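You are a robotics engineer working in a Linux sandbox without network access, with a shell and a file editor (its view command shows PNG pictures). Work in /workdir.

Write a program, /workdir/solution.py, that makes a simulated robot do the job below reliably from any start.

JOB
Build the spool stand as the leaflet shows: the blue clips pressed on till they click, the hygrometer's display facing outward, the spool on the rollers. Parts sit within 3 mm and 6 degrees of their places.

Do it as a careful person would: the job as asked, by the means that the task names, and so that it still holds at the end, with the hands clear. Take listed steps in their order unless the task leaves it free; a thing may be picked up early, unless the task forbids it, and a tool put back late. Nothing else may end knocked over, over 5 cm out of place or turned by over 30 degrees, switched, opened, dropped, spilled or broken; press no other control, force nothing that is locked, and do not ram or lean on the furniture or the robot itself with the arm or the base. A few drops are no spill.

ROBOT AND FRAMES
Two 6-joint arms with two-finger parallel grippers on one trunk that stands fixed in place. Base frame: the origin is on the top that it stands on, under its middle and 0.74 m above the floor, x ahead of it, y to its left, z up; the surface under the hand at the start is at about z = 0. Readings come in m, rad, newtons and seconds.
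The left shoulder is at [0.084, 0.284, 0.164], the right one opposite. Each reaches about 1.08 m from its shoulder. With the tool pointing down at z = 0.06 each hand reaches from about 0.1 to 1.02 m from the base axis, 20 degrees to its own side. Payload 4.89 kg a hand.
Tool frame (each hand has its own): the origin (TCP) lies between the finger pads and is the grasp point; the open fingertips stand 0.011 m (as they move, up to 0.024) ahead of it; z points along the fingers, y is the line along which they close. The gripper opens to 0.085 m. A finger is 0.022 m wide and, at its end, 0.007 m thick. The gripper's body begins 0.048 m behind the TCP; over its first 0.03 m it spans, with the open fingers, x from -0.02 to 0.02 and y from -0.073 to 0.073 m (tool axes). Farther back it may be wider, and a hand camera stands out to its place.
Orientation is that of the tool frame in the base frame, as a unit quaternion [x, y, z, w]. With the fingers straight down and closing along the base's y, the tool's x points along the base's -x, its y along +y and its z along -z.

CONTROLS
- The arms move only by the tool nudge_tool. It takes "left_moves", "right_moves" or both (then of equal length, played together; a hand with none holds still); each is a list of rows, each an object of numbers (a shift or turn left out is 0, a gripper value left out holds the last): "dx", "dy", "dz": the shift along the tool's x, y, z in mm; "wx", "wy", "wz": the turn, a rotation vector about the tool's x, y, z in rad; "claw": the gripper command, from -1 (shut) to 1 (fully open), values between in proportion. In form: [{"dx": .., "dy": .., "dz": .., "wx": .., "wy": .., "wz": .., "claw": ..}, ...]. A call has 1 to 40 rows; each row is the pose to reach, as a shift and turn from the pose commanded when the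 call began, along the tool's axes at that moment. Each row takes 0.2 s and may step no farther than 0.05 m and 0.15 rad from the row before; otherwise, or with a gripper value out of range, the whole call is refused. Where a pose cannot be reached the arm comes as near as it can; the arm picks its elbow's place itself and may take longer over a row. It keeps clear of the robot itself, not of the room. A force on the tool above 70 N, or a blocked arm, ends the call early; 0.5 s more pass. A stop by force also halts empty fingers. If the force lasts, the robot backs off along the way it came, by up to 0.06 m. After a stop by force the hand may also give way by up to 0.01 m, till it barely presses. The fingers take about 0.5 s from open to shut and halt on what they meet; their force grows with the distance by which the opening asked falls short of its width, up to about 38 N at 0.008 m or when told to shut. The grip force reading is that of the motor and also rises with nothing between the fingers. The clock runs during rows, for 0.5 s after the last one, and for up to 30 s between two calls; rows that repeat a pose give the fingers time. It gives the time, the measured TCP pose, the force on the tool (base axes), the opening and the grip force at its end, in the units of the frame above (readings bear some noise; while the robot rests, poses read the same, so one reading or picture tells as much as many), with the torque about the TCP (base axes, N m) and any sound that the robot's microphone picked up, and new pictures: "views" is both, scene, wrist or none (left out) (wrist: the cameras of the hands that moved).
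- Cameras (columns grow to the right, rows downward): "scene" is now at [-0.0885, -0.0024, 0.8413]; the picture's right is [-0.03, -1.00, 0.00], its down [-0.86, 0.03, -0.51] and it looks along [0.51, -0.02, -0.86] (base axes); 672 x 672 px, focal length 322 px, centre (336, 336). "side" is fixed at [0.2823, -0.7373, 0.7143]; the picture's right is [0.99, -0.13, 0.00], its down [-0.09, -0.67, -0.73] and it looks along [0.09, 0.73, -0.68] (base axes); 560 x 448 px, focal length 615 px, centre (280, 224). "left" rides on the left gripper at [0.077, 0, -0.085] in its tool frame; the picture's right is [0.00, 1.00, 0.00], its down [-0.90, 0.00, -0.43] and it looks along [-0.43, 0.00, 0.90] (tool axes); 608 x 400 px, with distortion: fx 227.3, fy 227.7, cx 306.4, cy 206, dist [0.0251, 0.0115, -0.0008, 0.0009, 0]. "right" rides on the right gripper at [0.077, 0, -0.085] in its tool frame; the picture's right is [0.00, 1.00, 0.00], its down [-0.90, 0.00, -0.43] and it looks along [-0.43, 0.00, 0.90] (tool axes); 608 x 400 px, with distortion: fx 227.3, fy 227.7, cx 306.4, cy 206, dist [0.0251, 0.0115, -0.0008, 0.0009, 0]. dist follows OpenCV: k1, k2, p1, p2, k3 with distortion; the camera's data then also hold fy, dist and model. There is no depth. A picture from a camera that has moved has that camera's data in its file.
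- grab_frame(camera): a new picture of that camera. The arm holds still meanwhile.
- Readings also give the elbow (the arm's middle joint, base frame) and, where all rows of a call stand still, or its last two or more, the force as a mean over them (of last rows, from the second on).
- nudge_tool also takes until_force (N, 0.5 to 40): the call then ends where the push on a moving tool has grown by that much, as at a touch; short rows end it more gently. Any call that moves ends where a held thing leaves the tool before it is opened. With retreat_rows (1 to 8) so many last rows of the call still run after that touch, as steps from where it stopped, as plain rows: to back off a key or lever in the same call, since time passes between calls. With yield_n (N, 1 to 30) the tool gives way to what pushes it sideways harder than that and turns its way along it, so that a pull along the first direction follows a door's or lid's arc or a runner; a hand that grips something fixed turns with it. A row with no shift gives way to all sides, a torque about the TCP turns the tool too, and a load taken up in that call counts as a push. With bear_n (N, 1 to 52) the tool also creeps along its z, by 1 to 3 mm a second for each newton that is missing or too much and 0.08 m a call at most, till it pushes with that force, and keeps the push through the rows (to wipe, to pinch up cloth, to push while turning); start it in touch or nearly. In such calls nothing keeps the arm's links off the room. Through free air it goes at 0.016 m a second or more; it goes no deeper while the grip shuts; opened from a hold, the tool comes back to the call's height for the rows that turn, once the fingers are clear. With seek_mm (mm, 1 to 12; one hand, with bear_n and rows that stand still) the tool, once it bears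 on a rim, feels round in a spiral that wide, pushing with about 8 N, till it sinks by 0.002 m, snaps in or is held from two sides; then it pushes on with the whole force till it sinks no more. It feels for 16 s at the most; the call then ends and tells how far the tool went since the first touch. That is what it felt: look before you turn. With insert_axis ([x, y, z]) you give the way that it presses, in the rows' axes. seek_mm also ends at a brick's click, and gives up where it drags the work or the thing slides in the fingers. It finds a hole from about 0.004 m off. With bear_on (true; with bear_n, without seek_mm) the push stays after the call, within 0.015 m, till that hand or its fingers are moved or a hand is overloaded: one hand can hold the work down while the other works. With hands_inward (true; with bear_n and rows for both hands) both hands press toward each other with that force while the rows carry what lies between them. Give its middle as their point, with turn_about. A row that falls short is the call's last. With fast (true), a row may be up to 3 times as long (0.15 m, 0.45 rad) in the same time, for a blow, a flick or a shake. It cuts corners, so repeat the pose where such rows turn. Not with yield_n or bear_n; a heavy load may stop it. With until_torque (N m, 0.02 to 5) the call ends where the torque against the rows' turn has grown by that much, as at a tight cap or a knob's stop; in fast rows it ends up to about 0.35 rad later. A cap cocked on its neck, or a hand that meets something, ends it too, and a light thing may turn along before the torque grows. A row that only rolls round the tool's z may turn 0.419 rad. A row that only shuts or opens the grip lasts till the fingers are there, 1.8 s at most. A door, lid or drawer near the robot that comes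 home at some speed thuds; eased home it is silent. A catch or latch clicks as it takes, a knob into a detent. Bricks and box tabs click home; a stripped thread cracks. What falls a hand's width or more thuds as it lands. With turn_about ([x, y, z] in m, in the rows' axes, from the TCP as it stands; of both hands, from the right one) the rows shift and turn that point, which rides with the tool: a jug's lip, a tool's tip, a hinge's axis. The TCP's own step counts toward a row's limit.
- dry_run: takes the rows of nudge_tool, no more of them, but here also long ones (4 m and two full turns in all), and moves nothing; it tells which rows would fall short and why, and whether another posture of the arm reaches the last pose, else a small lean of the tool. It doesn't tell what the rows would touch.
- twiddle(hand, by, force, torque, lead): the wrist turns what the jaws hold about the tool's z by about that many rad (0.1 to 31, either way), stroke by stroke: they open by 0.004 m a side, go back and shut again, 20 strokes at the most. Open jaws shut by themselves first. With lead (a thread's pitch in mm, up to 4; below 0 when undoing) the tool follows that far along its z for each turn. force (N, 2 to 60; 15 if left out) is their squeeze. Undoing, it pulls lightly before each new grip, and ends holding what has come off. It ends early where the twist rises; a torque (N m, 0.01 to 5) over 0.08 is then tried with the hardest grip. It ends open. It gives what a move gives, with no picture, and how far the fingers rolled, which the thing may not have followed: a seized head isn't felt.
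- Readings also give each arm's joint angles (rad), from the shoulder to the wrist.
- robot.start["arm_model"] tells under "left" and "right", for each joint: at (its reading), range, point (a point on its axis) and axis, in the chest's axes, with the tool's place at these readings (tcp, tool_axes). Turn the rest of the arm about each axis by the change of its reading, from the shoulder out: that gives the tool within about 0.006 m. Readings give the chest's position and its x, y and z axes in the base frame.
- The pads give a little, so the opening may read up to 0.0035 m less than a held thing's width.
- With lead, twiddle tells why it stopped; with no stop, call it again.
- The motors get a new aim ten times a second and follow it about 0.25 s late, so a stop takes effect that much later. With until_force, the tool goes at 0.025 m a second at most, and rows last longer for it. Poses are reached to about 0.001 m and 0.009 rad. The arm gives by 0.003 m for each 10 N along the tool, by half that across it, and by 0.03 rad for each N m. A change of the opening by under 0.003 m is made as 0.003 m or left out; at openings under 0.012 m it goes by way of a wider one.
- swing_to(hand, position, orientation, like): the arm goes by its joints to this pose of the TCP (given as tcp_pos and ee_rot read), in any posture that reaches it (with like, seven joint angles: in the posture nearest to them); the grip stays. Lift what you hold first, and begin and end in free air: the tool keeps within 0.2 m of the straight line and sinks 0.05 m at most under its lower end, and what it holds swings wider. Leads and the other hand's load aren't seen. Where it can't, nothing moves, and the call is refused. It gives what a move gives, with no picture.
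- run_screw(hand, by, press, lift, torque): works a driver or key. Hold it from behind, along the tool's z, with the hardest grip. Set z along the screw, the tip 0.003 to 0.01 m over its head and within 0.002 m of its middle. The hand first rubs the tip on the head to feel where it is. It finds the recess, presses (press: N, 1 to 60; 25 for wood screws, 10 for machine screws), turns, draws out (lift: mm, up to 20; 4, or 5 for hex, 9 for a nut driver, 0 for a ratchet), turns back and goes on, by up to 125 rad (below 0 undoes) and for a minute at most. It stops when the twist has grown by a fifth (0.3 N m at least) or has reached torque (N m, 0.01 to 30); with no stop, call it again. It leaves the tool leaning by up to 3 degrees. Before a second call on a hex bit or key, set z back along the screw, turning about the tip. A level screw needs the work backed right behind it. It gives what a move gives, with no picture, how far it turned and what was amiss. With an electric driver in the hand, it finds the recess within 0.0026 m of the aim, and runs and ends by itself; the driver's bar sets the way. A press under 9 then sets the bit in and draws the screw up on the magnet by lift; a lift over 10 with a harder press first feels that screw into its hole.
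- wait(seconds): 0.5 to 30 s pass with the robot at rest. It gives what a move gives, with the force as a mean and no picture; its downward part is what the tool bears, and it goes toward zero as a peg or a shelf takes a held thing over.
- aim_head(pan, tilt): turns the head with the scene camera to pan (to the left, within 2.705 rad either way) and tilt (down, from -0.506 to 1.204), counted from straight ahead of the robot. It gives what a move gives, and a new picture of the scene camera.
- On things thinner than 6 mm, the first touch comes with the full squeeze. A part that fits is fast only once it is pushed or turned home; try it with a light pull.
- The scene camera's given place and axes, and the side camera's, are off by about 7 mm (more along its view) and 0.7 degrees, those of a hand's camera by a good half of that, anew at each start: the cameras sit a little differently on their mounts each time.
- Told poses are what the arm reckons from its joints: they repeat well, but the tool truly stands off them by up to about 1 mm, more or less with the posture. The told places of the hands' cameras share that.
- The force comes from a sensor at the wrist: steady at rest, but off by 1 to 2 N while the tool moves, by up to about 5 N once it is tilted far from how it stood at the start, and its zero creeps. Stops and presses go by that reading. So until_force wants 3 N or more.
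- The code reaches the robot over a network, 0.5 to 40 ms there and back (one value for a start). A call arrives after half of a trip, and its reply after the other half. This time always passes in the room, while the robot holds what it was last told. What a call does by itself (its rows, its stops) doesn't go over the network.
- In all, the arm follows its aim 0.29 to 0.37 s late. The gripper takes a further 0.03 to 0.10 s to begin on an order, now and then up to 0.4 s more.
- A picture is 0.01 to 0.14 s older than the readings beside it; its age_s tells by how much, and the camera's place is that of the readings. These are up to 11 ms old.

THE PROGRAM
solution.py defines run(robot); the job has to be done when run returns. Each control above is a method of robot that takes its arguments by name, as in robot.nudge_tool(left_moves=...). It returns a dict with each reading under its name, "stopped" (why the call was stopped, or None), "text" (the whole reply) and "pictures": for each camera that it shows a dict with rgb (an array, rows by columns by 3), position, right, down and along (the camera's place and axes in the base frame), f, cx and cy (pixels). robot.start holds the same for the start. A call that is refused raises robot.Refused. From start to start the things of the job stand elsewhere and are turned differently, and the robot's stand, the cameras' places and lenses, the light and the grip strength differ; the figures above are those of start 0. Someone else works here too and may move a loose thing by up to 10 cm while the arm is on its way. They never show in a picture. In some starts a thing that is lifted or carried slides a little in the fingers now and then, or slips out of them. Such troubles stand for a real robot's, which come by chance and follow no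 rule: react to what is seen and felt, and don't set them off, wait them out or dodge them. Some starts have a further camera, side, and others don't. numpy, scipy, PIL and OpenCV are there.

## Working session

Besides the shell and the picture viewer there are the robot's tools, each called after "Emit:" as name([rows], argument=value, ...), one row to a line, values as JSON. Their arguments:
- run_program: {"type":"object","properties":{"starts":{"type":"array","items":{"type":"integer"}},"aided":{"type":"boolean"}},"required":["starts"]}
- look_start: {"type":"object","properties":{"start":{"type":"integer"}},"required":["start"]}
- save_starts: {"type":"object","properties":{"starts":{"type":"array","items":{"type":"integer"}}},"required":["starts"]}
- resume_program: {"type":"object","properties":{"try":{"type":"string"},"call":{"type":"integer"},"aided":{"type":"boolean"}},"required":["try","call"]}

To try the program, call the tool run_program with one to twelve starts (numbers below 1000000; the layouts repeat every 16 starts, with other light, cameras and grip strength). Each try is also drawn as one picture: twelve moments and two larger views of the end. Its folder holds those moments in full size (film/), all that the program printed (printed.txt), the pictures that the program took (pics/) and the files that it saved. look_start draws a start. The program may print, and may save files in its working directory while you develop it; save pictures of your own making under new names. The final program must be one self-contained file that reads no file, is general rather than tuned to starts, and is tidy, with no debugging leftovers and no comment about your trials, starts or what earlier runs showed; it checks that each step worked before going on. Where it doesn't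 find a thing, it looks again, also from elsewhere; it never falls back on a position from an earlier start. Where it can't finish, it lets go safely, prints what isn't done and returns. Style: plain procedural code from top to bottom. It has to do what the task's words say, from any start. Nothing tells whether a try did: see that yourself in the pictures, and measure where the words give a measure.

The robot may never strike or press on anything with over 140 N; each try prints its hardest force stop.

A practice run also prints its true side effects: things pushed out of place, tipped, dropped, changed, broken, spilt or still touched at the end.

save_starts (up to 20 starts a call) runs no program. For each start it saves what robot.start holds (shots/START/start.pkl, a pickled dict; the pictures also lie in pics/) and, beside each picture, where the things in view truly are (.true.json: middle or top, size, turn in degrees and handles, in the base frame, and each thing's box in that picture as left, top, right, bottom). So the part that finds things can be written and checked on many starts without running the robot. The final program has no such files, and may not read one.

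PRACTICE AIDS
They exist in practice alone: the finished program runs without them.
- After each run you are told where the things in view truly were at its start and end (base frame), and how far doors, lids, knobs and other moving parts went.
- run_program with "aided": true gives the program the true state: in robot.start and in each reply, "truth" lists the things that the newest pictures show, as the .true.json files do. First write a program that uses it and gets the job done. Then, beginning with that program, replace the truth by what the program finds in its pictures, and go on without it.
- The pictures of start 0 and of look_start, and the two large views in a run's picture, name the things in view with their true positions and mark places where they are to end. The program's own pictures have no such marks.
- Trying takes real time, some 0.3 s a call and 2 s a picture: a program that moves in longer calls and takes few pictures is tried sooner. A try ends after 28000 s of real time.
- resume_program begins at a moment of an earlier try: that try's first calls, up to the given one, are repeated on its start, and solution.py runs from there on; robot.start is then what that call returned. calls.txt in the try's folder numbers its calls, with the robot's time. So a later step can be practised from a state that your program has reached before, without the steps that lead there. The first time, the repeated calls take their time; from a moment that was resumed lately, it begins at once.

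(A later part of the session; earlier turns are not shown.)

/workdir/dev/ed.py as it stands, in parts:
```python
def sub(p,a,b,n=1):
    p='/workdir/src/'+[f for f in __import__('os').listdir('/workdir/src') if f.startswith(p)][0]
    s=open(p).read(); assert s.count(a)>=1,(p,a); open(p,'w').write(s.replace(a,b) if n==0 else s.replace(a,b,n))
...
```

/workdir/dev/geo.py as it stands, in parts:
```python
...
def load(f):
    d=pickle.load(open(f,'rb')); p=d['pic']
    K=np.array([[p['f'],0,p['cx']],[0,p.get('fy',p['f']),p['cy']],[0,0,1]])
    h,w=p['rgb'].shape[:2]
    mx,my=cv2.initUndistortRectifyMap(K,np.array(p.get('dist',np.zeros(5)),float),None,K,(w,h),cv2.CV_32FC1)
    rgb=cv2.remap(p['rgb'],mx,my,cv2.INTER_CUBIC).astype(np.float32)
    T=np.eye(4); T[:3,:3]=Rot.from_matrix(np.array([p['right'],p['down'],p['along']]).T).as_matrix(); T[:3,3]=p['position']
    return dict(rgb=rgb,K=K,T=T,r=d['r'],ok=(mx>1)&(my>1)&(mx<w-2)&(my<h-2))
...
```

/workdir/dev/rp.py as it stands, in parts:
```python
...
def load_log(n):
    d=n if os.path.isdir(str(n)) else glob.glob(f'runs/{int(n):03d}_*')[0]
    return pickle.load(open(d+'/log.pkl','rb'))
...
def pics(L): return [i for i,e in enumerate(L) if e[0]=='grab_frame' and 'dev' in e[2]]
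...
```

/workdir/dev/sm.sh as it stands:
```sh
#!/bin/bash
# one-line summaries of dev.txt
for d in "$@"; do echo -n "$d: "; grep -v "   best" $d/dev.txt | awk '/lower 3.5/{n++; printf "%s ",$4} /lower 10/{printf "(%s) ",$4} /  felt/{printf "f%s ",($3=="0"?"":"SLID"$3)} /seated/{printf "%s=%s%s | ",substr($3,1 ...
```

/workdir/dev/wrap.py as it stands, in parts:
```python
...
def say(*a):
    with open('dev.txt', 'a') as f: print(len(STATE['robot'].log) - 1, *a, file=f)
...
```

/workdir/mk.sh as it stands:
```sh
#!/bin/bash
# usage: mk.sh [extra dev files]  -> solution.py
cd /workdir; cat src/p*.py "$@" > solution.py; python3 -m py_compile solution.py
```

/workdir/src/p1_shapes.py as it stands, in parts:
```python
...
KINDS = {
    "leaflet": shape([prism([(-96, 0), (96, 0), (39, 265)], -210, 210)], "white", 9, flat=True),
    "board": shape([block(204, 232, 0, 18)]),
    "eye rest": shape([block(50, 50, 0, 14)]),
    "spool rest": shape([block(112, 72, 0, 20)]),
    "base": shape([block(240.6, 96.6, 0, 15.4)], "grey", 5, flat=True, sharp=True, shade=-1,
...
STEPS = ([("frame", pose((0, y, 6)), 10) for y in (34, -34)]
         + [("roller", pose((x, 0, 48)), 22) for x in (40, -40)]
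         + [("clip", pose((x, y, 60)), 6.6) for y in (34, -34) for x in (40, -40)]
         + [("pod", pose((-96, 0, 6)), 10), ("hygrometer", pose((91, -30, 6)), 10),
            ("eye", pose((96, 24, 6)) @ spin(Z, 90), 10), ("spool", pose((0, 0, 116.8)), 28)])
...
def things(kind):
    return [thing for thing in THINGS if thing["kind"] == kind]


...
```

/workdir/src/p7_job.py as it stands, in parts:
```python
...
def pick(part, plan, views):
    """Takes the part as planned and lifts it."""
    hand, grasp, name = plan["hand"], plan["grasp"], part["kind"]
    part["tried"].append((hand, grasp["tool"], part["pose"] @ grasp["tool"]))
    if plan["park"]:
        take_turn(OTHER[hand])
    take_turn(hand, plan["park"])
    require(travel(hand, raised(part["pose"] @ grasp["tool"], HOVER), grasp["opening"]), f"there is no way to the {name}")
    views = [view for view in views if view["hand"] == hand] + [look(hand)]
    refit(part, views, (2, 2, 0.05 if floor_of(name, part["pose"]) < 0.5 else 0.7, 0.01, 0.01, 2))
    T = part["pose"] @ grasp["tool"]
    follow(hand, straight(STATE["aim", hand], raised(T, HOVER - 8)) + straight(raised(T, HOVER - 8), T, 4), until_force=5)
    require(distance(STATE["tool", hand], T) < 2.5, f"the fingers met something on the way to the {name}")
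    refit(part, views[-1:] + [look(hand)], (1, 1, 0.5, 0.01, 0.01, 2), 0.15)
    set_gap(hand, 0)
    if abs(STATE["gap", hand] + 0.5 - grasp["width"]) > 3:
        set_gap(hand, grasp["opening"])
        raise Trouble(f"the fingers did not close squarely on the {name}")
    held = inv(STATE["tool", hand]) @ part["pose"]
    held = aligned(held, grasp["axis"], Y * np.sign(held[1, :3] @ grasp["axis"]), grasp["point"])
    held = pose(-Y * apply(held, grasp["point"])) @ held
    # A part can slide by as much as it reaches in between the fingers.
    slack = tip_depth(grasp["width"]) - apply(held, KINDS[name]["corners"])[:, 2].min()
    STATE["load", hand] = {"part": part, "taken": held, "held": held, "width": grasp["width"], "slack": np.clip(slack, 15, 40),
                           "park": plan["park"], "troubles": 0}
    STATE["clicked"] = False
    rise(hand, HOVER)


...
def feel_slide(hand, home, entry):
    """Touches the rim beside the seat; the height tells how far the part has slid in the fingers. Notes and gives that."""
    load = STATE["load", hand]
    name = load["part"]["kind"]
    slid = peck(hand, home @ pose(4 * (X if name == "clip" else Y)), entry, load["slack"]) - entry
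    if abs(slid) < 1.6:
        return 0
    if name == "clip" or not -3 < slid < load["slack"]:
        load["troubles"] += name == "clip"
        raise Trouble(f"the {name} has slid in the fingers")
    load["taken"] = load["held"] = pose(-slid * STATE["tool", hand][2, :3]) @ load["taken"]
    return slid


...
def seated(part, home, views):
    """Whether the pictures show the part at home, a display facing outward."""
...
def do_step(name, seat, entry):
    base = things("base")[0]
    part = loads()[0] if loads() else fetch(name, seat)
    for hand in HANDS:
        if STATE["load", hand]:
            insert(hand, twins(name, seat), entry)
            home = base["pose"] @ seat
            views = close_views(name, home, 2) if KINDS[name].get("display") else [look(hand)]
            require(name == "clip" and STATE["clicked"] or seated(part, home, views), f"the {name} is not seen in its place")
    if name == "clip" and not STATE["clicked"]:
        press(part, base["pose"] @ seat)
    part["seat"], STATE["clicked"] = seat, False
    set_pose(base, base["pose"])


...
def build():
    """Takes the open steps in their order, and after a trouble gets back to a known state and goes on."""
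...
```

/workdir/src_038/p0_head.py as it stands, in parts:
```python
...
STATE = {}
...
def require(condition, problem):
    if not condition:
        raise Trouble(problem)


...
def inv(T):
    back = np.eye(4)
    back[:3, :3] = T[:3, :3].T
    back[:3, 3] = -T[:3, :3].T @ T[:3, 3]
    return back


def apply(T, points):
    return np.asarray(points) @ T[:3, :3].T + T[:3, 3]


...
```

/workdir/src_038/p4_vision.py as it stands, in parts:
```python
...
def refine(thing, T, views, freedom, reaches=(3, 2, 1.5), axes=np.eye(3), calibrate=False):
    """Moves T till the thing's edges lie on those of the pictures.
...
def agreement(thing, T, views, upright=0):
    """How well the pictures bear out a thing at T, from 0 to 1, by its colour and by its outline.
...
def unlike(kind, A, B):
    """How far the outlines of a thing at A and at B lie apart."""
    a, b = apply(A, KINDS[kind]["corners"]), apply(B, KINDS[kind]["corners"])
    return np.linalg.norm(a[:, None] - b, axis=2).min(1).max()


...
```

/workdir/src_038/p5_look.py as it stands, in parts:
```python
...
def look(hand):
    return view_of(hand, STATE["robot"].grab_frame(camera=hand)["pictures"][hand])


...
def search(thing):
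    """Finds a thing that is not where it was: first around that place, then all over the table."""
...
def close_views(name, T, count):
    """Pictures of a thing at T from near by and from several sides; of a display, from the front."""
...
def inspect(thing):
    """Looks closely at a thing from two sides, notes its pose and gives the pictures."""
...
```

```bash
cd /workdir; cat dev/rp.py dev/mkres.py dev/ed.py; sed -n 220,250p runs/039_start47/calls.txt | cut -c1-200
```

```text
import pickle,glob,sys,time,os,json
os.chdir("/workdir"); sys.path.insert(0,"/workdir")
for f in sorted(glob.glob('src/p*.py')): exec(compile(open(f).read(),f,'exec'))
np.set_printoptions(precision=2,suppress=True,linewidth=200)
def load_log(n):
    d=n if os.path.isdir(str(n)) else glob.glob(f'runs/{int(n):03d}_*')[0]
    return pickle.load(open(d+'/log.pkl','rb'))
def fat(r):
    r=dict(r); r['pictures']={k:{a:(cv2.imdecode(b,1) if a=='rgb' else b) for a,b in p.items()} for k,p in r.get('pictures',{}).items()}; return r
def reset(): STATE.clear(); THINGS.clear()
def all_views(L,upto=999):
    read_arms(L[0][2]); V=[]
    for i,(name,kw,r) in enumerate(L[1:],1):
        if 'left_tcp_pos' in r: note(r)
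        if name=='grab_frame' and kw['camera'] in HANDS and len(V)<upto:
            V.append(view_of(kw['camera'],fat(r)['pictures'][kw['camera']])); V[-1]['call']=i; V[-1]['truth']=r.get('truth')
    return V
def draw(view,items=None,scale=1,mask=True,crop=None):
    im=view['rgb'].copy()
    if mask: im[~view['free']]=im[~view['free']]*0.5+[100,0,100]
    o=np.zeros(2); size=(int(608*scale),int(400*scale))
    if crop is not None: size=(crop[1],crop[1]); o=pixels(view,crop[0])-crop[1]/2/scale
    im=cv2.warpAffine(im,np.array([[scale,0,-o[0]*scale],[0,scale,-o[1]*scale]]),size,flags=cv2.INTER_CUBIC).clip(0,255).astype(np.uint8)
    for th,T in (items if items is not None else [(t,t['pose']) for t in others()]):
        if KINDS[th['kind']]['colour'] is None: P=apply(T,KINDS[th['kind']]['edges'][::3,0])
        else: P=find_edges(view,th,T,2)[0]
        for u in pixels(view,P): cv2.circle(im,tuple(((u-o)*scale).round().clip(-9,9999).astype(int)),0 if scale<2 else 1,(0,255,0) if th['kind']!='pod' else (255,0,0),-1)
    return im[::-1,::-1]
def sheet(ims,cols,out='pics/a.png'):
    ims=list(ims)
    while len(ims)%cols: ims.append(ims[0]*0)
    cv2.imwrite(out,np.vstack([np.hstack(ims[j:j+cols]) for j in range(0,len(ims),cols)])[...,::-1])
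def show(T): return str(np.r_[T[:3,3],Rotation.from_matrix(T[:3,:3]).as_euler('ZYX',degrees=True)].round(2))
def restore(L,i):
    """state as it was at picture call i; gives the view"""
    d=L[i][2]['dev']; import copy; d=copy.deepcopy(d)
    if ('foot','left') not in STATE: read_arms(L[0][2] if 'arm_model' in L[0][2] else pickle.load(open('shots/0/start.pkl','rb')))
    STATE.update(d['state']); THINGS[:]=d['things']; [t.setdefault('fell',False) for t in THINGS]; [t.update(seat=[x[1] for x in STEPS if np.allclose(x[1],t['seat'],atol=2)][0]) for t in THINGS if t['seat'] is not None]; h=L[i][1]['camera']
    v=view_of(h,fat(L[i][2])['pictures'][h]); v['call']=i; v['truth']=L[i][2].get('truth'); v['caller']=d['caller']; return v
def pics(L): return [i for i,e in enumerate(L) if e[0]=='grab_frame' and 'dev' in e[2]]
def zoom(v,th,T,scale=5,size=300): return np.ascontiguousarray(draw(v,[(th,T)],scale,False,(middle_of(th['kind'],T),size)))
# usage: mkres.py RUNDIR CALL BODY.py  -> solution.py that goes on from that picture call
import sys,pickle,base64,subprocess,zlib
exec(open('/workdir/dev/rp.py').read())
L=load_log(sys.argv[1]); i=int(sys.argv[2]); reset(); restore(L,pics(L)[0]); restore(L,i)
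for t in THINGS: t['seat']=None if t['seat'] is None else [k for k,x in enumerate(STEPS) if x[1] is t['seat']][0]; t['tried']=[]
blob=base64.b64encode(zlib.compress(pickle.dumps(({k:v for k,v in STATE.items() if k[0] in('mount','offset','load','calibrated','wood','foot','range')},THINGS)))).decode()
open('/tmp/res.py','w').write(f'''
import base64,zlib
def _run(robot):
    st,th=pickle.loads(zlib.decompress(base64.b64decode("{blob}")))
    STATE.clear(); STATE.update(st); THINGS[:]=th; STATE['robot']=robot
    for t in THINGS: t['seat']=None if t['seat'] is None else STEPS[t['seat']][1]
    note(robot.wait(seconds=0.5))
    for h in HANDS: STATE['aim',h]=STATE['tool',h]
    body()
'''+open(sys.argv[3]).read())
subprocess.run(['/workdir/mk.sh','dev/wrap.py','/tmp/res.py'])
def sub(p,a,b,n=1):
    p='/workdir/src/'+[f for f in __import__('os').listdir('/workdir/src') if f.startswith(p)][0]
    s=open(p).read(); assert s.count(a)>=1,(p,a); open(p,'w').write(s.replace(a,b) if n==0 else s.replace(a,b,n))
def cut(p,a,b,new):
    p='/workdir/src/'+[f for f in __import__('os').listdir('/workdir/src') if f.startswith(p)][0]
    s=open(p).read(); i=s.index(a); j=s.index(b,i) if b else len(s); open(p,'w').write(s[:i]+new+s[j:])
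220 421.1 s nudge_tool
221 421.1 s grab_frame
222 422.6 s nudge_tool
223 424.9 s nudge_tool
224 425.0 s dry_run
225 429.5 s nudge_tool
226 432.1 s nudge_tool
227 432.1 s grab_frame
228 434.1 s nudge_tool
229 440.2 s nudge_tool
230 446.3 s nudge_tool
231 448.3 s nudge_tool
232 451.8 s nudge_tool
233 460.5 s nudge_tool
234 463.7 s nudge_tool
235 463.7 s dry_run
236 465.4 s nudge_tool
237 465.4 s grab_frame
238 467.4 s nudge_tool
239 473.5 s nudge_tool
240 479.6 s nudge_tool
241 482.8 s nudge_tool
242 485.3 s nudge_tool
243 486.8 s nudge_tool
244 488.6 s nudge_tool
245 488.6 s grab_frame
246 488.9 s dry_run
247 494.6 s nudge_tool
248 497.4 s nudge_tool
249 497.6 s dry_run
250 501.0 s nudge_tool
```

```bash
cd /workdir; grep -h "seated" runs/0[2-3]*/dev.txt | grep err | python3 -c "
import sys,re,numpy as np,collections
D=collections.defaultdict(list)
for l in sys.stdin:
    m=re.search(r'seated (\w+) (\w+) ([\d.]+) err \[(.*?)\] y(\S+) t(\d+)',l)
    if m: D[m[1],m[2]].append((np.linalg.norm([float(x) for x in m[4].split()]),float(m[3]),m[4],m[6]))
for k,v in sorted(D.items()):
    v.sort(reverse=True); print(k,len(v),'minagree',min(x[1] for x in v),[(round(x[0],1),x[1],x[3]) for x in v[:6]])
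"
cat > /tmp/body.py <<'E'
def body():
    base=things('base')[0]; part=[p for p in things('frame') if p['seat'] is None][0]
    name,seat,entry=STEPS[1]; home=base['pose']@seat
    v0=look('right'); say('one', seated(part,home,[v0]))
    vs=close_views(name,home,3)
    for k,V in enumerate(([v0]+vs[:1],[v0]+vs[:2],vs[:2],vs[:1],vs[1:2],vs[2:])):
        T=refine(part,home,V,(1,1,3,2,2,2)); say(k,seated(part,home,V),unlike(name,T,home),[round(agreement(part,T,[v]),2) for v in V])
    inspect(part)
E
python3 dev/mkres.py runs/039_start47 245 /tmp/body.py
```

```text
('clip', 'False') 1 minagree 0.29 [(np.float64(4.7), 0.29, '0')]
('clip', 'True') 118 minagree 0.67 [(np.float64(6.4), 0.93, '180'), (np.float64(4.7), 0.77, '0'), (np.float64(2.7), 0.85, '0'), (np.float64(2.6), 0.79, '0'), (np.float64(2.6), 0.73, '0'), (np.float64(2.5), 0.92, '0')]
('eye', 'True') 26 minagree 0.76 [(np.float64(1.8), 0.8, '0'), (np.float64(1.5), 0.92, '0'), (np.float64(1.4), 0.86, '0'), (np.float64(1.3), 0.93, '0'), (np.float64(1.0), 0.88, '0'), (np.float64(1.0), 0.78, '0')]
('frame', 'True') 77 minagree 0.78 [(np.float64(6.4), 0.78, '5'), (np.float64(1.8), 0.94, '0'), (np.float64(1.4), 0.95, '0'), (np.float64(1.4), 0.93, '0'), (np.float64(1.3), 0.94, '0'), (np.float64(1.3), 0.91, '0')]
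('hygrometer', 'True') 27 minagree 0.73 [(np.float64(1.9), 0.87, '0'), (np.float64(1.6), 0.84, '0'), (np.float64(1.3), 0.83, '0'), (np.float64(1.2), 0.84, '0'), (np.float64(1.0), 0.8, '0'), (np.float64(0.9), 0.8, '0')]
('pod', 'True') 28 minagree 0.72 [(np.float64(1.6), 0.87, '0'), (np.float64(1.5), 0.9, '0'), (np.float64(1.5), 0.76, '0'), (np.float64(1.4), 0.9, '0'), (np.float64(1.4), 0.88, '0'), (np.float64(1.3), 0.76, '0')]
('roller', 'True') 66 minagree 0.72 [(np.float64(4.0), 0.76, '83'), (np.float64(1.7), 0.79, '90'), (np.float64(1.6), 0.81, '90'), (np.float64(1.5), 0.84, '90'), (np.float64(1.5), 0.78, '90'), (np.float64(1.4), 0.79, '89')]
('spool', 'True') 24 minagree 0.85 [(np.float64(2.7), 0.87, '90'), (np.float64(2.0), 0.91, '90'), (np.float64(2.0), 0.9, '90'), (np.float64(1.6), 0.9, '90'), (np.float64(1.5), 0.87, '90'), (np.float64(1.5), 0.9, '90')]
```

Emit:
resume_program(try="runs/039_start47", call=245, aided=true)

```text
start 47: the program crashed; ended at 490 s after 3 calls; force stops 0; side effects: none; picture: runs/040_start47/film.png
truly, at the start (base frame, m): stand base middle [0.401, -0.032, 0.008], turned -126.0 degrees; orange side frame middle [0.426, 0.313, 0.033], turned -82.0 degrees; white roller middle [0.351, 0.342, 0.026], turned -82.0 degrees; orange side frame middle [0.471, 0.32, 0.033], turned -82.0 degrees; white roller middle [0.363, 0.262, 0.026], turned -82.0 degrees; green desiccant pod middle [0.189, -0.123, 0.022], turned -120.0 degrees; black hygrometer middle [0.222, -0.066, 0.019], turned -14.0 degrees; yellow filament eye middle [0.236, -0.362, 0.04], turned -94.0 degrees; small sample spool middle [0.404, -0.278, 0.084], turned -91.0 degrees; blue axle clip middle [0.395, 0.125, 0.006], turned -60.0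 degrees; blue axle clip middle [0.195, 0.435, 0.006], turned -102.0 degrees; blue axle clip middle [0.225, 0.126, 0.006], turned 71.0 degrees; blue axle clip middle [0.258, 0.044, 0.006], turned -18.0 degrees; leaflet middle [0.641, 0.01, 0.133], turned -87.0 degrees; spool rest middle [0.404, -0.276, 0.01], turned -91.0 degrees; parts board middle [0.374, 0.306, 0.009], turned -82.0 degrees
truly, at the end (base frame, m): stand base middle [0.401, -0.031, 0.008], turned -126.0 degrees; orange side frame middle [0.428, -0.051, 0.033], turned -126.0 degrees; white roller middle [0.351, 0.342, 0.026], turned -82.0 degrees; orange side frame middle [0.376, -0.008, 0.038], turned -126.0 degrees; white roller middle [0.362, 0.262, 0.026], turned -82.0 degrees; green desiccant pod middle [0.189, -0.123, 0.022], turned -120.0 degrees; black hygrometer middle [0.222, -0.066, 0.019], turned -14.0 degrees; yellow filament eye middle [0.236, -0.362, 0.04], turned -94.0 degrees; small sample spool middle [0.404, -0.274, 0.084], turned -91.0 degrees; blue axle clip middle [0.395, 0.125, 0.006], turned -60.0 degrees; blue axle clip middle [0.195, 0.435, 0.006], turned -102.0 degrees; blue axle clip middle [0.225, 0.126, 0.006], turned 71.0 degrees; blue axle clip middle [0.258, 0.044, 0.006], turned -18.0 degrees; leaflet middle [0.641, 0.01, 0.133], turned -87.0 degrees; spool rest middle [0.404, -0.276, 0.01], turned -91.0 degrees; parts board middle [0.374, 0.306, 0.009], turned -82.0 degrees
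Traceback (most recent call last):
  File "solution.py", line 1770, in run
    try: _run(spy)
         ~~~~^^^^^
  File "solution.py", line 1825, in _run
    body()
    ~~~~^^
  File "solution.py", line 1830, in body
    vs=close_views(name,home,3)
  File "solution.py", line 1207, in close_views
    views = look_at(hand, [spot] * count, reach, side)
  File "solution.py", line 1088, in look_at
    if any(travel(hand, T) for T in choices):
       ~~~^^^^^^^^^^^^^^^^^^^^^^^^^^^^^^^^^^
  File "solution.py", line 1088, in <genexpr>
    if any(travel(hand, T) for T in choices):
           ~~~~~~^^^^^^^^^
  File "solution.py", line 622, in travel
    STATE["trail", hand].append(STATE["aim", hand])
    ~~~~~^^^^^^^^^^^^^^^
KeyError: ('trail', 'right')
```

```bash
cd /workdir; grep -H "seated clip True.*t180" runs/0[2-3]*/dev.txt; grep -H -B6 -A8 "seated clip True 0.77 err" runs/0[2-3]*/dev.txt | grep -v best | head -60; sed -i "s/    for h in HANDS: STATE\['aim',h\]=STATE\['tool',h\]/    for h in HANDS: STATE['aim',h]=STATE['tool',h]; STATE['trail',h]=[]/" dev/mkres.py; python3 dev/mkres.py runs/039_start47 245 /tmp/body.py
```

```text
runs/028_start12/dev.txt:548   seated clip True 0.93 err [ 0.3  0.  -6.4] y-81.0 t180
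runs/020_start9/dev.txt-452   refit clip [ 184.7  533.3    5.8 -151.5    0.    90. ] 0.79 err [-0.6 -1.4 -0.2] y-152.0 t90
runs/020_start9/dev.txt-454   picked gap 21.8
runs/020_start9/dev.txt-459   in hand  [ 0.5 -0.   0.5] [ 0.  -0.1 -0. ] 0.48 err [0.3 0.5 0.8] y-34.0 t0
runs/020_start9/dev.txt-459   refit base [380.1 -45.7   0.  145.8   0.    0. ] 0.79 err [ 0.1 -0.7 -0.3] y146.0 t0
runs/020_start9/dev.txt-461   lower 3.5 3.0 [0.3 0.4]
runs/020_start9/dev.txt-462   lower 10 2.6 [0.6 0.9]
runs/020_start9/dev.txt:465   seated clip True 0.77 err [-0.7 -1.  -1.4] y-34.0 t0
runs/020_start9/dev.txt-469   lower 4 0.4 [-0.1 -0.5]
runs/020_start9/dev.txt-473   REPLY snap None
runs/020_start9/dev.txt-474   pressed
runs/020_start9/dev.txt-485 inspect pod [ 178.4 -181.5   -0.   125.4   -0.     0. ] err [ 0.4 -1.5 -0. ] y-53.0 t0
runs/020_start9/dev.txt-485 plan pod ('right', 0, 1, 28, 0)
runs/020_start9/dev.txt-489   refit pod [ 178.3 -181.4   -0.   125.7   -0.    -0. ] 0.78 err [ 0.3 -1.4 -0. ] y-53.0 t0
runs/020_start9/dev.txt-491   refit pod [ 178.6 -180.8   -0.   126.8   -0.    -0. ] 0.81 err [ 0.6 -0.8 -0. ] y-53.0 t0
--
runs/030_start9/dev.txt-310   refit clip [338.2 437.3   5.8 135.9   0.   90. ] 0.83 err [ 0.  -0.9 -0.2] y135.0 t90
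runs/030_start9/dev.txt-312   refit clip [338.3 437.8   5.7 135.9   0.   90. ] 0.73 err [ 0.1 -0.3 -0.3] y135.0 t90
runs/030_start9/dev.txt-314   picked gap 21.8
runs/030_start9/dev.txt-318   in hand [0.  0.1 0. ] [-0. -0.  0.] 0.35 err [-0.3 -0.2  0.5] y-34.0 t1
runs/030_start9/dev.txt-318   refit base [380.6 -45.4   0.  145.7   0.    0. ] 0.7 err [-0.4 -0.4 -0.3] y146.0 t0
runs/030_start9/dev.txt-320   lower 3.5 1.3 [ 0.4 -0.1]
runs/030_start9/dev.txt:323   seated clip True 0.77 err [-0.2 -0.9 -1.4] y-34.0 t0
runs/030_start9/dev.txt-327   lower 4 0.3 [ 0.1 -0.6]
runs/030_start9/dev.txt-331   REPLY snap None
runs/030_start9/dev.txt-332   pressed
runs/030_start9/dev.txt-344 inspect pod [ 178.4 -181.    -0.   -53.     0.    -0. ] err [ 0.4 -1.  -0. ] y-53.0 t0
runs/030_start9/dev.txt-344 plan pod ('right', 0, 1, 28, 0)
runs/030_start9/dev.txt-347   refit pod [ 178.5 -181.    -0.   -53.1    0.    -0. ] 0.82 err [ 0.5 -1.  -0. ] y-53.0 t0
runs/030_start9/dev.txt-349   refit pod [ 178.6 -180.9   -0.6  -53.2    0.    -0. ] 0.89 err [ 0.6 -0.9 -0.6] y-53.0 t0
--
runs/037_start43/dev.txt-347   refit clip [ 382.8   18.     5.8 -134.9    0.    90. ] 0.82 err [-0.  -0.1 -0.2] y-135.0 t90
runs/037_start43/dev.txt-349   refit clip [ 382.4   18.4    5.7 -135.4    0.    90. ] 0.85 err [-0.4  0.3 -0.3] y-135.0 t90
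runs/037_start43/dev.txt-351   picked gap 22.0
runs/037_start43/dev.txt-356   in hand [-0.2  0.1 -0.1] [-0. -0.  0.] 0.48 err [0.5 4.7 0.2] y-19.0 t1
runs/037_start43/dev.txt-356   refit base [ 249.4 -103.1    0.   -18.8    0.     0. ] 0.93 err [ 0.4  0.9 -0.3] y-19.0 t0
runs/037_start43/dev.txt-358   lower 3.5 0.8 [-0.1  0.5]
runs/037_start43/dev.txt:361   seated clip True 0.77 err [ 0.6  4.6 -0.4] y-19.0 t0
runs/037_start43/dev.txt-365   lower 4 -0.8 [ 0.  -0.1]
runs/037_start43/dev.txt-376 TROUBLE the clip did not click 0.77
runs/037_start43/dev.txt-382 inspect clip [ 199.6 -126.6   59.5  -20.7    0.     0. ] err [-0.4  0.4 -0.9] y-19.0 t0
runs/037_start43/dev.txt-382   seated clip False 0.29 err [ 0.6  4.6 -0.4] y-19.0 t0
runs/037_start43/dev.txt-382 plan clip ('left', 0, 10, 22, 0)
runs/037_start43/dev.txt-385   refit clip [ 199.5 -126.5   59.5  -20.1    0.     0. ] 0.7 err [-0.5  0.5 -0.9] y-19.0 t0
runs/037_start43/dev.txt-387   refit clip [ 199.5 -126.7   59.6  -19.     0.     0. ] 0.86 err [-0.5  0.3 -0.8] y-19.0 t0
```

Emit:
resume_program(try="runs/039_start47", call=245, aided=true)

```text
start 47: the program ran to its end; ended at 509 s after 18 calls; force stops 0; side effects: none; picture: runs/041_start47/film.png
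truly, at the start (base frame, m): stand base middle [0.401, -0.032, 0.008], turned -126.0 degrees; orange side frame middle [0.426, 0.313, 0.033], turned -82.0 degrees; white roller middle [0.351, 0.342, 0.026], turned -82.0 degrees; orange side frame middle [0.471, 0.32, 0.033], turned -82.0 degrees; white roller middle [0.363, 0.262, 0.026], turned -82.0 degrees; green desiccant pod middle [0.189, -0.123, 0.022], turned -120.0 degrees; black hygrometer middle [0.222, -0.066, 0.019], turned -14.0 degrees; yellow filament eye middle [0.236, -0.362, 0.04], turned -94.0 degrees; small sample spool middle [0.404, -0.278, 0.084], turned -91.0 degrees; blue axle clip middle [0.395, 0.125, 0.006], turned -60.0 degrees; blue axle clip middle [0.195, 0.435, 0.006], turned -102.0 degrees; blue axle clip middle [0.225, 0.126, 0.006], turned 71.0 degrees; blue axle clip middle [0.258, 0.044, 0.006], turned -18.0 degrees; leaflet middle [0.641, 0.01, 0.133], turned -87.0 degrees; spool rest middle [0.404, -0.276, 0.01], turned -91.0 degrees; parts board middle [0.374, 0.306, 0.009], turned -82.0 degrees
truly, at the end (base frame, m): stand base middle [0.401, -0.031, 0.008], turned -126.0 degrees; orange side frame middle [0.428, -0.051, 0.033], turned -126.0 degrees; white roller middle [0.351, 0.342, 0.026], turned -82.0 degrees; orange side frame middle [0.376, -0.008, 0.038], turned -126.0 degrees; white roller middle [0.362, 0.262, 0.026], turned -82.0 degrees; green desiccant pod middle [0.189, -0.123, 0.022], turned -120.0 degrees; black hygrometer middle [0.222, -0.066, 0.019], turned -14.0 degrees; yellow filament eye middle [0.236, -0.362, 0.04], turned -94.0 degrees; small sample spool middle [0.404, -0.274, 0.084], turned -91.0 degrees; blue axle clip middle [0.395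, 0.125, 0.006], turned -60.0 degrees; blue axle clip middle [0.225, 0.126, 0.006], turned 71.0 degrees; blue axle clip middle [0.258, 0.044, 0.006], turned -18.0 degrees; spool rest middle [0.404, -0.276, 0.01], turned -91.0 degrees; leaflet middle [0.641, 0.01, 0.133], turned -87.0 degrees; parts board middle [0.374, 0.306, 0.009], turned -82.0 degrees; guide rest middle [0.236, -0.362, 0.007], turned -94.0 degrees
```

```bash
cd /workdir; cat runs/041_*/dev.txt
```

```text
2   seated frame True 0.83 err [-2.5 -3.2 -5. ] y-126.0 t5
2 one True
12   seated frame False 0.67 err [-2.5 -3.2 -5. ] y-126.0 t5
12 0 False 3.76107567296113 [np.float64(0.84), np.float64(0.51)]
12   seated frame False 0.65 err [-2.5 -3.2 -5. ] y-126.0 t5
12 1 False 5.5271386173087516 [np.float64(0.83), np.float64(0.66), np.float64(0.48)]
12   seated frame False 0.66 err [-2.5 -3.2 -5. ] y-126.0 t5
12 2 False 7.432934437483245 [np.float64(0.65), np.float64(0.65)]
12   seated frame False 0.59 err [-2.5 -3.2 -5. ] y-126.0 t5
12 3 False 5.972664694940882 [np.float64(0.59)]
12   seated frame False 0.47 err [-2.5 -3.2 -5. ] y-126.0 t5
12 4 False 4.613764626273382 [np.float64(0.47)]
12   seated frame False 0.52 err [-2.5 -3.2 -5. ] y-126.0 t5
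12 5 False 3.653491289126151 [np.float64(0.52)]
18    best frame 2 [ 377.6   -6.    10.7 -126.3    5.1   -0.2] 0.81
18 inspect frame [ 377.6   -6.    10.7 -126.3    5.1   -0.2] err [ 0.3 -0.  -0.4] y-126.0 t5
```

```bash
cd /workdir; cat dev/sl.py | head -40; ls runs | tail -50 | tr '\n' ' '
```

```text
exec(open('/workdir/dev/rp.py').read())
N={'clip':'clip','frame':'frame','roller':'roller','pod':'pod','hygrometer':'hygrom','eye':'filament eye','spool':'sample spool'}
for r in sys.argv[1:]:
    L=load_log(r); P=pics(L); out=[]
    for a,b in zip(P,P[1:]):
        da,db=L[a][2]['dev'],L[b][2]['dev']; h=L[a][1]['camera']
        if da['caller']!='pick' or db['caller']=='pick': continue
        if L[a+1][0]!='nudge_tool': continue
        Ta=da['state']['tool',h]; ld=db['state']['load',h]
        ta=min(L[a][2]['truth'],key=lambda t:np.linalg.norm(1000*np.array(t['centre'])-Ta[:3,3])+100*(not any(n in t['name'] for n in N.values())))
        if ld is None:
            for k in range(a+1,b):
                if L[k][0]=='nudge_tool' and L[k][2][h+'_finger_gap']<0.004:
                    out.append(f"DROP {ta['name'][-6:]}@{k} t+{L[k][2]['time_s']-L[a+1][2]['time_s']:.1f} rows {len(L[k][1][h+'_moves'])} at {(1000*np.array(L[k][2][h+'_tcp_pos'])).round()}"); break
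            continue
        Tb=db['state']['tool',h]; tb=[t for t in L[b][2]['truth'] if t['name']==ta['name']]
        if not tb: continue
        tb=min(tb,key=lambda t:np.linalg.norm(1000*np.array(t['centre'])-Tb[:3,3]))
        d=apply(inv(Tb),1000*np.array(tb['centre']))-apply(inv(Ta),1000*np.array(ta['centre']))
        if np.linalg.norm(d)>1.9: out.append(f"{ta['name'][-6:]}@{b} {d.round(1)} tilt {ta['tilt']}>{tb['tilt']} lean {lean(Ta):.0f}>{lean(Tb):.0f}")
    print(r,'; '.join(out))
028_start7 028_start9 029_start14 029_start5 029_start7 029_start9 030_start9 031_start34 031_start35 031_start36 031_start37 031_start38 031_start39 031_start40 031_start41 033_start40 034_start42 034_start43 034_start44 034_start46 034_start47 034_start48 034_start49 034_start50 034_start51 034_start52 034_start56 034_start77 035_start0 035_start14 035_start3 035_start9 036_start1 036_start12 036_start5 036_start8 037_start43 037_start47 037_start50 037_start56 038_start53 038_start54 038_start55 038_start57 038_start58 038_start59 039_start47 039_start59 040_start47 041_start47 
```

```bash
cd /workdir; cat > /tmp/sl2.py <<'E'
exec(open('/workdir/dev/rp.py').read())
N={'clip':'clip','frame':'frame','roller':'roller','pod':'pod','hygrometer':'hygrom','eye':'filament eye','spool':'sample spool'}
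for r in sys.argv[1:]:
  try:
    L=load_log(r); P=pics(L)
    if not L[P[0]][2].get('truth'): continue
    for a,b in zip(P,P[1:]):
        da,db=L[a][2]['dev'],L[b][2]['dev']; h=L[a][1]['camera']
        if da['caller']!='pick' or db['caller']!='line_up': continue
        if L[a+1][0]!='nudge_tool': continue
        Ta=da['state']['tool',h]; ld=db['state']['load',h]
        ta=min(L[a][2]['truth'],key=lambda t:np.linalg.norm(1000*np.array(t['centre'])-Ta[:3,3])+100*(not any(n in t['name'] for n in N.values())))
        if ld is None: continue
        Tb=db['state']['tool',h]; tb=[t for t in L[b][2]['truth'] if t['name']==ta['name']]
        if not tb: continue
        tb=min(tb,key=lambda t:np.linalg.norm(1000*np.array(t['centre'])-Tb[:3,3]))
        d=apply(inv(Tb),1000*np.array(tb['centre']))-apply(inv(Ta),1000*np.array(ta['centre']))
        if np.linalg.norm(d)>2.6: print(r[5:],f"{ta['name'][-6:]}@{b} d {d.round(1)} dir {np.degrees(np.arctan2(d[0],d[2])):.0f} grav {np.degrees(np.arctan2(-Ta[2,0],-Ta[2,2])):.0f}>{np.degrees(np.arctan2(-Tb[2,0],-Tb[2,2])):.0f} tilt {ta['tilt']}>{tb['tilt']}")
  except Exception as e: print(r,'ERR',repr(e)[:60])
E
python3 /tmp/sl2.py runs/02[0-9]_* runs/03[0-9]_* 2>&1 | tail -70
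```

```text
021_start15  frame@102 d [ 0.1 -0.8 10.7] dir 1 grav -0>-0 tilt 0>1
021_start22 e clip@255 d [2.4 1.6 0.1] dir 88 grav 38>-52 tilt 90>0
runs/024_start13 ERR FileNotFoundError(2, 'No such file or directory')
runs/024_start15 ERR FileNotFoundError(2, 'No such file or directory')
runs/024_start6 ERR FileNotFoundError(2, 'No such file or directory')
027_start10  frame@121 d [0.7 0.4 7.5] dir 5 grav 0>0 tilt 0>0
027_start10 e clip@194 d [1.7 1.1 1.9] dir 43 grav -38>52 tilt 90>1
027_start10 e clip@393 d [2.7 0.7 1.9] dir 56 grav -38>52 tilt 90>2
027_start3 e clip@188 d [ 2.6 -0.4 -0.2] dir 95 grav -45>45 tilt 90>0
027_start3 e clip@227 d [3.3 0.2 0.4] dir 83 grav -38>52 tilt 90>1
027_start3 ometer@481 d [-2.7 -2.6  0.3] dir -83 grav 38>-52 tilt 90>0
028_start4 e clip@533 d [ 0.9 -0.3  3. ] dir 16 grav -38>52 tilt 90>1
028_start7 e clip@740 d [0.4 2.5 0.8] dir 27 grav 38>-52 tilt 90>1
028_start9  frame@155 d [-0.7  0.2  2.9] dir -13 grav 0>0 tilt 0>0
029_start5 e clip@392 d [ 1.6 -2.1  1.3] dir 50 grav -30>60 tilt 90>1
029_start7 e clip@462 d [1.6 0.9 2.4] dir 33 grav -30>60 tilt 90>2
029_start7 e clip@584 d [-1.6 -1.5  2.4] dir -34 grav 38>-52 tilt 90>1
029_start9 e clip@918 d [-2.9 -0.2  1.3] dir -67 grav 38>-52 tilt 90>1
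029_start9 nt pod@1064 d [ 0.4 -1.1  3. ] dir 8 grav 0>-0 tilt 0>1
029_start9 nt eye@1124 d [-1.3 -0.1  2.4] dir -29 grav -20>-20 tilt 0>0
runs/031_start34 ERR FileNotFoundError(2, 'No such file or directory')
runs/031_start35 ERR FileNotFoundError(2, 'No such file or directory')
runs/031_start36 ERR FileNotFoundError(2, 'No such file or directory')
runs/031_start37 ERR FileNotFoundError(2, 'No such file or directory')
runs/031_start38 ERR FileNotFoundError(2, 'No such file or directory')
runs/031_start39 ERR FileNotFoundError(2, 'No such file or directory')
runs/031_start40 ERR FileNotFoundError(2, 'No such file or directory')
runs/031_start41 ERR FileNotFoundError(2, 'No such file or directory')
033_start40 ometer@451 d [-2.3 -1.   2.5] dir -42 grav 20>20 tilt 0>1
runs/034_start42 ERR FileNotFoundError(2, 'No such file or directory')
runs/034_start43 ERR FileNotFoundError(2, 'No such file or directory')
runs/034_start44 ERR FileNotFoundError(2, 'No such file or directory')
runs/034_start46 ERR FileNotFoundError(2, 'No such file or directory')
runs/034_start47 ERR FileNotFoundError(2, 'No such file or directory')
runs/034_start48 ERR FileNotFoundError(2, 'No such file or directory')
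runs/034_start49 ERR FileNotFoundError(2, 'No such file or directory')
runs/034_start50 ERR FileNotFoundError(2, 'No such file or directory')
runs/034_start51 ERR FileNotFoundError(2, 'No such file or directory')
runs/034_start52 ERR FileNotFoundError(2, 'No such file or directory')
runs/034_start56 ERR FileNotFoundError(2, 'No such file or directory')
runs/034_start77 ERR FileNotFoundError(2, 'No such file or directory')
035_start9  frame@149 d [-0.3  1.7  6. ] dir -3 grav -0>0 tilt 0>0
037_start43 e clip@356 d [-4.   1.5  3.3] dir -51 grav -45>45 tilt 90>1
037_start47  frame@122 d [-0.3  0.4  8.7] dir -2 grav -0>0 tilt 0>1
037_start47 e clip@195 d [ 3.8 -0.6  2.6] dir 56 grav -38>52 tilt 90>1
037_start56 ometer@585 d [-0.4 -0.5  5.2] dir -5 grav -10>-10 tilt 0>1
037_start56 nt eye@637 d [0.8 0.7 2.5] dir 18 grav 20>20 tilt 0>0
runs/038_start53 ERR FileNotFoundError(2, 'No such file or directory')
runs/038_start54 ERR FileNotFoundError(2, 'No such file or directory')
runs/038_start55 ERR FileNotFoundError(2, 'No such file or directory')
runs/038_start57 ERR FileNotFoundError(2, 'No such file or directory')
runs/038_start58 ERR FileNotFoundError(2, 'No such file or directory')
runs/038_start59 ERR FileNotFoundError(2, 'No such file or directory')
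039_start47  frame@227 d [-3.3  0.8  5.4] dir -31 grav -45>45 tilt 90>2
039_start47 e clip@482 d [ 2.1 -1.1  1.6] dir 52 grav -45>45 tilt 90>0
```

```bash
cd /workdir; python3 - <<'E'
exec(open('/workdir/dev/ed.py').read())
sub('p7','''            views = close_views(name, home, 2) if KINDS[name].get("display") else [look(hand)]
            require(name == "clip" and STATE["clicked"] or seated(part, home, views), f"the {name} is not seen in its place")
''','''            if name != "clip" or not STATE["clicked"]:
                require(seated(part, home, close_views(name, home, 2)), f"the {name} is not seen in its place")
''')
sub('p7','''                           "park": plan["park"], "troubles": 0}''','''                           "upward": STATE["tool", hand][2, :3], "park": plan["park"], "troubles": 0}''')
sub('p7','''    if name == "clip" or not -3 < slid < load["slack"]:
        load["troubles"] += name == "clip"
''','''    # Parts slide downward, so there is no telling which way one went that has been turned over. It needs a new grasp.
    regrasp = name == "clip" or load["upward"] @ STATE["tool", hand][2, :3] < 0.85
    if regrasp or not -3 < slid < load["slack"]:
        load["troubles"] += regrasp
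''')
E
cat > /tmp/body.py <<'E'
def body():
    build()
E
python3 dev/mkres.py runs/039_start47 245 /tmp/body.py
```

```text
(no output)
```

Emit:
resume_program(try="runs/039_start47", call=245, aided=true)

```text
start 47: the program ran to its end; ended at 1896 s after 420 calls; force stops 0; side effects: none; picture: runs/042_start47/film.png
truly, at the start (base frame, m): stand base middle [0.401, -0.032, 0.008], turned -126.0 degrees; orange side frame middle [0.426, 0.313, 0.033], turned -82.0 degrees; white roller middle [0.351, 0.342, 0.026], turned -82.0 degrees; orange side frame middle [0.471, 0.32, 0.033], turned -82.0 degrees; white roller middle [0.363, 0.262, 0.026], turned -82.0 degrees; green desiccant pod middle [0.189, -0.123, 0.022], turned -120.0 degrees; black hygrometer middle [0.222, -0.066, 0.019], turned -14.0 degrees; yellow filament eye middle [0.236, -0.362, 0.04], turned -94.0 degrees; small sample spool middle [0.404, -0.278, 0.084], turned -91.0 degrees; blue axle clip middle [0.395, 0.125, 0.006], turned -60.0 degrees; blue axle clip middle [0.195, 0.435, 0.006], turned -102.0 degrees; blue axle clip middle [0.225, 0.126, 0.006], turned 71.0 degrees; blue axle clip middle [0.258, 0.044, 0.006], turned -18.0 degrees; leaflet middle [0.641, 0.01, 0.133], turned -87.0 degrees; spool rest middle [0.404, -0.276, 0.01], turned -91.0 degrees; parts board middle [0.374, 0.306, 0.009], turned -82.0 degrees
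truly, at the end (base frame, m): stand base middle [0.401, -0.031, 0.008], turned -126.0 degrees; orange side frame middle [0.429, -0.052, 0.033], turned -126.0 degrees; white roller middle [0.425, 0.0, 0.048], turned -126.0 degrees; orange side frame middle [0.374, -0.011, 0.033], turned -126.0 degrees; white roller middle [0.378, -0.064, 0.048], turned -127.0 degrees; green desiccant pod middle [0.189, -0.123, 0.022], turned -120.0 degrees; black hygrometer middle [0.222, -0.066, 0.019], turned -14.0 degrees; yellow filament eye middle [0.236, -0.362, 0.04], turned -94.0 degrees; small sample spool middle [0.404, -0.274, 0.084], turned -91.0 degrees; blue axle clip middle [0.453, -0.019, 0.063], turned -126.0 degrees; blue axle clip middle [0.152, 0.443, 0.006], turned -145.0 degrees; blue axle clip middle [0.351, -0.044, 0.063], turned 54.0 degrees; blue axle clip middle [0.405, -0.084, 0.063], turned -127.0 degrees; parts board middle [0.374, 0.305, 0.009], turned -82.0 degrees
Trying again: the clip left the fingers
Trying again: the clip cannot be grasped where it lies
Trying again: the clip cannot be grasped where it lies
Trying again: the clip cannot be grasped where it lies
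Trying again: the clip cannot be grasped where it lies
Trying again: the clip cannot be grasped where it lies
Trying again: the clip cannot be grasped where it lies
Trying again: the clip cannot be grasped where it lies
Trying again: the clip cannot be grasped where it lies
Trying again: the clip cannot be grasped where it lies
Trying again: the clip cannot be grasped where it lies
Trying again: the clip cannot be grasped where it lies
Trying again: the clip cannot be grasped where it lies
Trying again: the clip cannot be grasped where it lies
Trying again: the clip cannot be grasped where it lies
Trying again: the clip cannot be grasped where it lies
Trying again: the clip cannot be grasped where it lies
Trying again: the clip cannot be grasped where it lies
Trying again: the clip cannot be grasped where it lies
Trying again: the clip cannot be grasped where it lies
Trying again: the clip cannot be grasped where it lies
Trying again: the clip cannot be grasped where it lies
Trying again: the clip cannot be grasped where it lies
Trying again: the clip cannot be grasped where it lies
Trying again: the clip cannot be grasped where it lies
Trying again: the clip cannot be grasped where it lies
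```

```bash
cd /workdir; bash dev/sm.sh runs/042_*; grep -v best runs/042_*/dev.txt | head -30; grep seated runs/042_*/dev.txt
```

```text
runs/042_start47: -0.2 fram=0.91 | -0.2 roll=0.83 | -0.4 roll=0.82 | 1.3 clip=0.75 | p0.4 | 5.2 (4.2) 6.3 f 4.4 (0.7) clip=0.91 | p0.5 | 5.6 7.0 f 1.6 clip=0.84 | p0.5 | D 
   T@245 clip left the fingers 0.88; D 
   T@276 dragged False [150.7 445.7 5.7; 
   T@276 clip cannot be grasped where; D 
   T@282 dragged False [151. 446.2 5.7; 
   T@282 clip cannot be grasped where; D 
   T@288 dragged False [151. 446.1 5.7; 
   T@288 clip cannot be grasped where; D 
   T@294 dragged False [151. 445.9 5.7; 
   T@294 clip cannot be grasped where; D 
   T@300 dragged False [150.8 445.9 5.7; 
   T@300 clip cannot be grasped where; D 
   T@306 dragged False [151. 446.2 5.7; 
   T@306 clip cannot be grasped where; D 
   T@312 dragged False [150.7 446.1 5.7; 
   T@312 clip cannot be grasped where; D 
   T@318 dragged False [150.7 446.2 5.7; 
   T@318 clip cannot be grasped where; D 
   T@324 dragged False [150.7 445.9 5.7; 
   T@324 clip cannot be grasped where; D 
   T@330 dragged False [150.8 446.1 5.7; 
   T@330 clip cannot be grasped where; D 
   T@336 dragged False [150.6 445.7 5.7; 
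   T@336 clip cannot be grasped where; D 
   T@342 dragged False [151. 446.2 5.7; 
   T@342 clip cannot be grasped where; D 
   T@348 dragged False [150.8 445.9 5.7; 
   T@348 clip cannot be grasped where; D 
   T@354 dragged False [150.8 446.1 5.7; 
   T@354 clip cannot be grasped where; D 
   T@360 dragged False [150.7 446. 5.7; 
   T@360 clip cannot be grasped where; D 
   T@366 dragged False [150.6 446.2 5.7; 
   T@366 clip cannot be grasped where; D 
   T@372 dragged False [150.9 446.1 5.7; 
   T@372 clip cannot be grasped where; D 
   T@378 dragged False [150.8 446. 5.7; 
   T@378 clip cannot be grasped where; D 
   T@384 dragged False [150.8 446. 5.7; 
   T@384 clip cannot be grasped where; D 
   T@390 dragged False [150.8 445.8 5.7; 
   T@390 clip cannot be grasped where; D 
   T@396 dragged False [150.7 445.8 5.7; 
   T@396 clip cannot be grasped where; D 
   T@402 dragged False [150.7 446.2 5.7; 
   T@402 clip cannot be grasped where; D 
   T@408 dragged False [150.9 445.9 5.7; 
   T@408 clip cannot be grasped where; D 
   T@414 dragged False [151.1 446.2 5.7; 
   T@414 clip cannot be grasped where; D 
   T@420 dragged False [150.6 446. 5.7; 
   T@420 clip cannot be grasped where; 
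7 inspect frame [ 377.7   -6.1   11.  -126.4    5.2   -0.1] err [ 0.3 -0.1 -0.2] y-126.0 t5
7 plan frame ('right', 0, 0, 8, 5)
10   refit frame [ 377.6   -6.    11.2 -126.3    5.2   -0.1] 0.94 err [ 0.2 -0.   0.1] y-126.0 t5
12   refit frame [ 377.5   -6.1   11.1 -126.3    5.2   -0.1] 0.95 err [ 0.1 -0.1  0. ] y-126.0 t5
14   picked gap 8.1
17   in hand [ 0.1  0.4 -0. ] [0. 0. 0.] 0.93 err [ 0.9  0.4 -0.7] y-126.0 t0
17   refit base [ 401.6  -31.6    0.  -126.3    0.     0. ] 0.89 err [ 0.6  0.4 -0.3] y-126.0 t0
20   lower 3.5 -0.2 [0.4 0. ]
28   seated frame True 0.91 err [ 0.2  0.6 -0. ] y-126.0 t0
37 inspect roller [362.9 262.9  25.8 -81.7   0.    0. ] err [ 0.9  0.9 -0.2] y-82.0 t90
37 plan roller ('left', 0, 4, 20.5, 0)
41   refit roller [363.  262.8  25.7 -81.7   0.    0. ] 0.8 err [ 1.   0.8 -0.3] y-82.0 t90
43   refit roller [363.1 262.8  25.6 -81.5   0.    0. ] 0.84 err [ 1.1  0.8 -0.4] y-82.0 t90
45   picked gap 20.0
48   in hand [-0.2 -0.4  0. ] [ 0.   0.1 -0. ] 0.92 err [0.4 0.  0.5] y-126.0 t90
48   refit base [ 401.7  -31.5    0.  -126.4    0.     0. ] 0.91 err [ 0.7  0.5 -0.3] y-126.0 t0
51   lower 3.5 -0.2 [0.3 0.7]
59   seated roller True 0.83 err [ 1.   0.3 -0. ] y-126.0 t90
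66 inspect roller [351.5 341.9  25.3 -81.6  -0.    0. ] err [ 0.5 -0.1 -0.7] y-82.0 t90
66 plan roller ('left', 0, 5, 20.5, 0)
69   refit roller [351.5 341.9  25.3 -81.6  -0.    0. ] 0.82 err [ 0.5 -0.1 -0.7] y-82.0 t90
71   refit roller [351.6 342.   25.4 -81.4  -0.    0. ] 0.86 err [ 0.6  0.  -0.6] y-82.0 t90
73   picked gap 19.7
76   in hand [-0.1 -0.4 -0.1] [ 0. -0. -0.] 0.94 err [ 0.7  0.2 -0.3] y-127.0 t90
76   refit base [ 401.5  -31.6    0.  -126.4    0.     0. ] 0.87 err [ 0.5  0.4 -0.3] y-126.0 t0
79   lower 3.5 -0.4 [ 0.4 -0.1]
87   seated roller True 0.82 err [0.2 0.6 0. ] y-127.0 t90
93 inspect clip [259.1  46.8   5.8 -18.9  -0.   90. ] err [ 0.2  0.4 -0.2] y-18.0 t90
93 plan clip ('right', 0, 72, 22, 45)
99   refit clip [259.   47.2   5.8 -18.6  -0.   90. ] 0.86 err [ 0.2  0.7 -0.2] y-18.0 t90
28   seated frame True 0.91 err [ 0.2  0.6 -0. ] y-126.0 t0
59   seated roller True 0.83 err [ 1.   0.3 -0. ] y-126.0 t90
87   seated roller True 0.82 err [0.2 0.6 0. ] y-127.0 t90
118   seated clip True 0.75 err [ 1.3 -0.5 -1.4] y-127.0 t0
161   seated clip True 0.91 err [-0.2 -0.2 -1.4] y-126.0 t0
204   seated clip True 0.84 err [ 0.6 -0.1 -1.4] y53.0 t0
```

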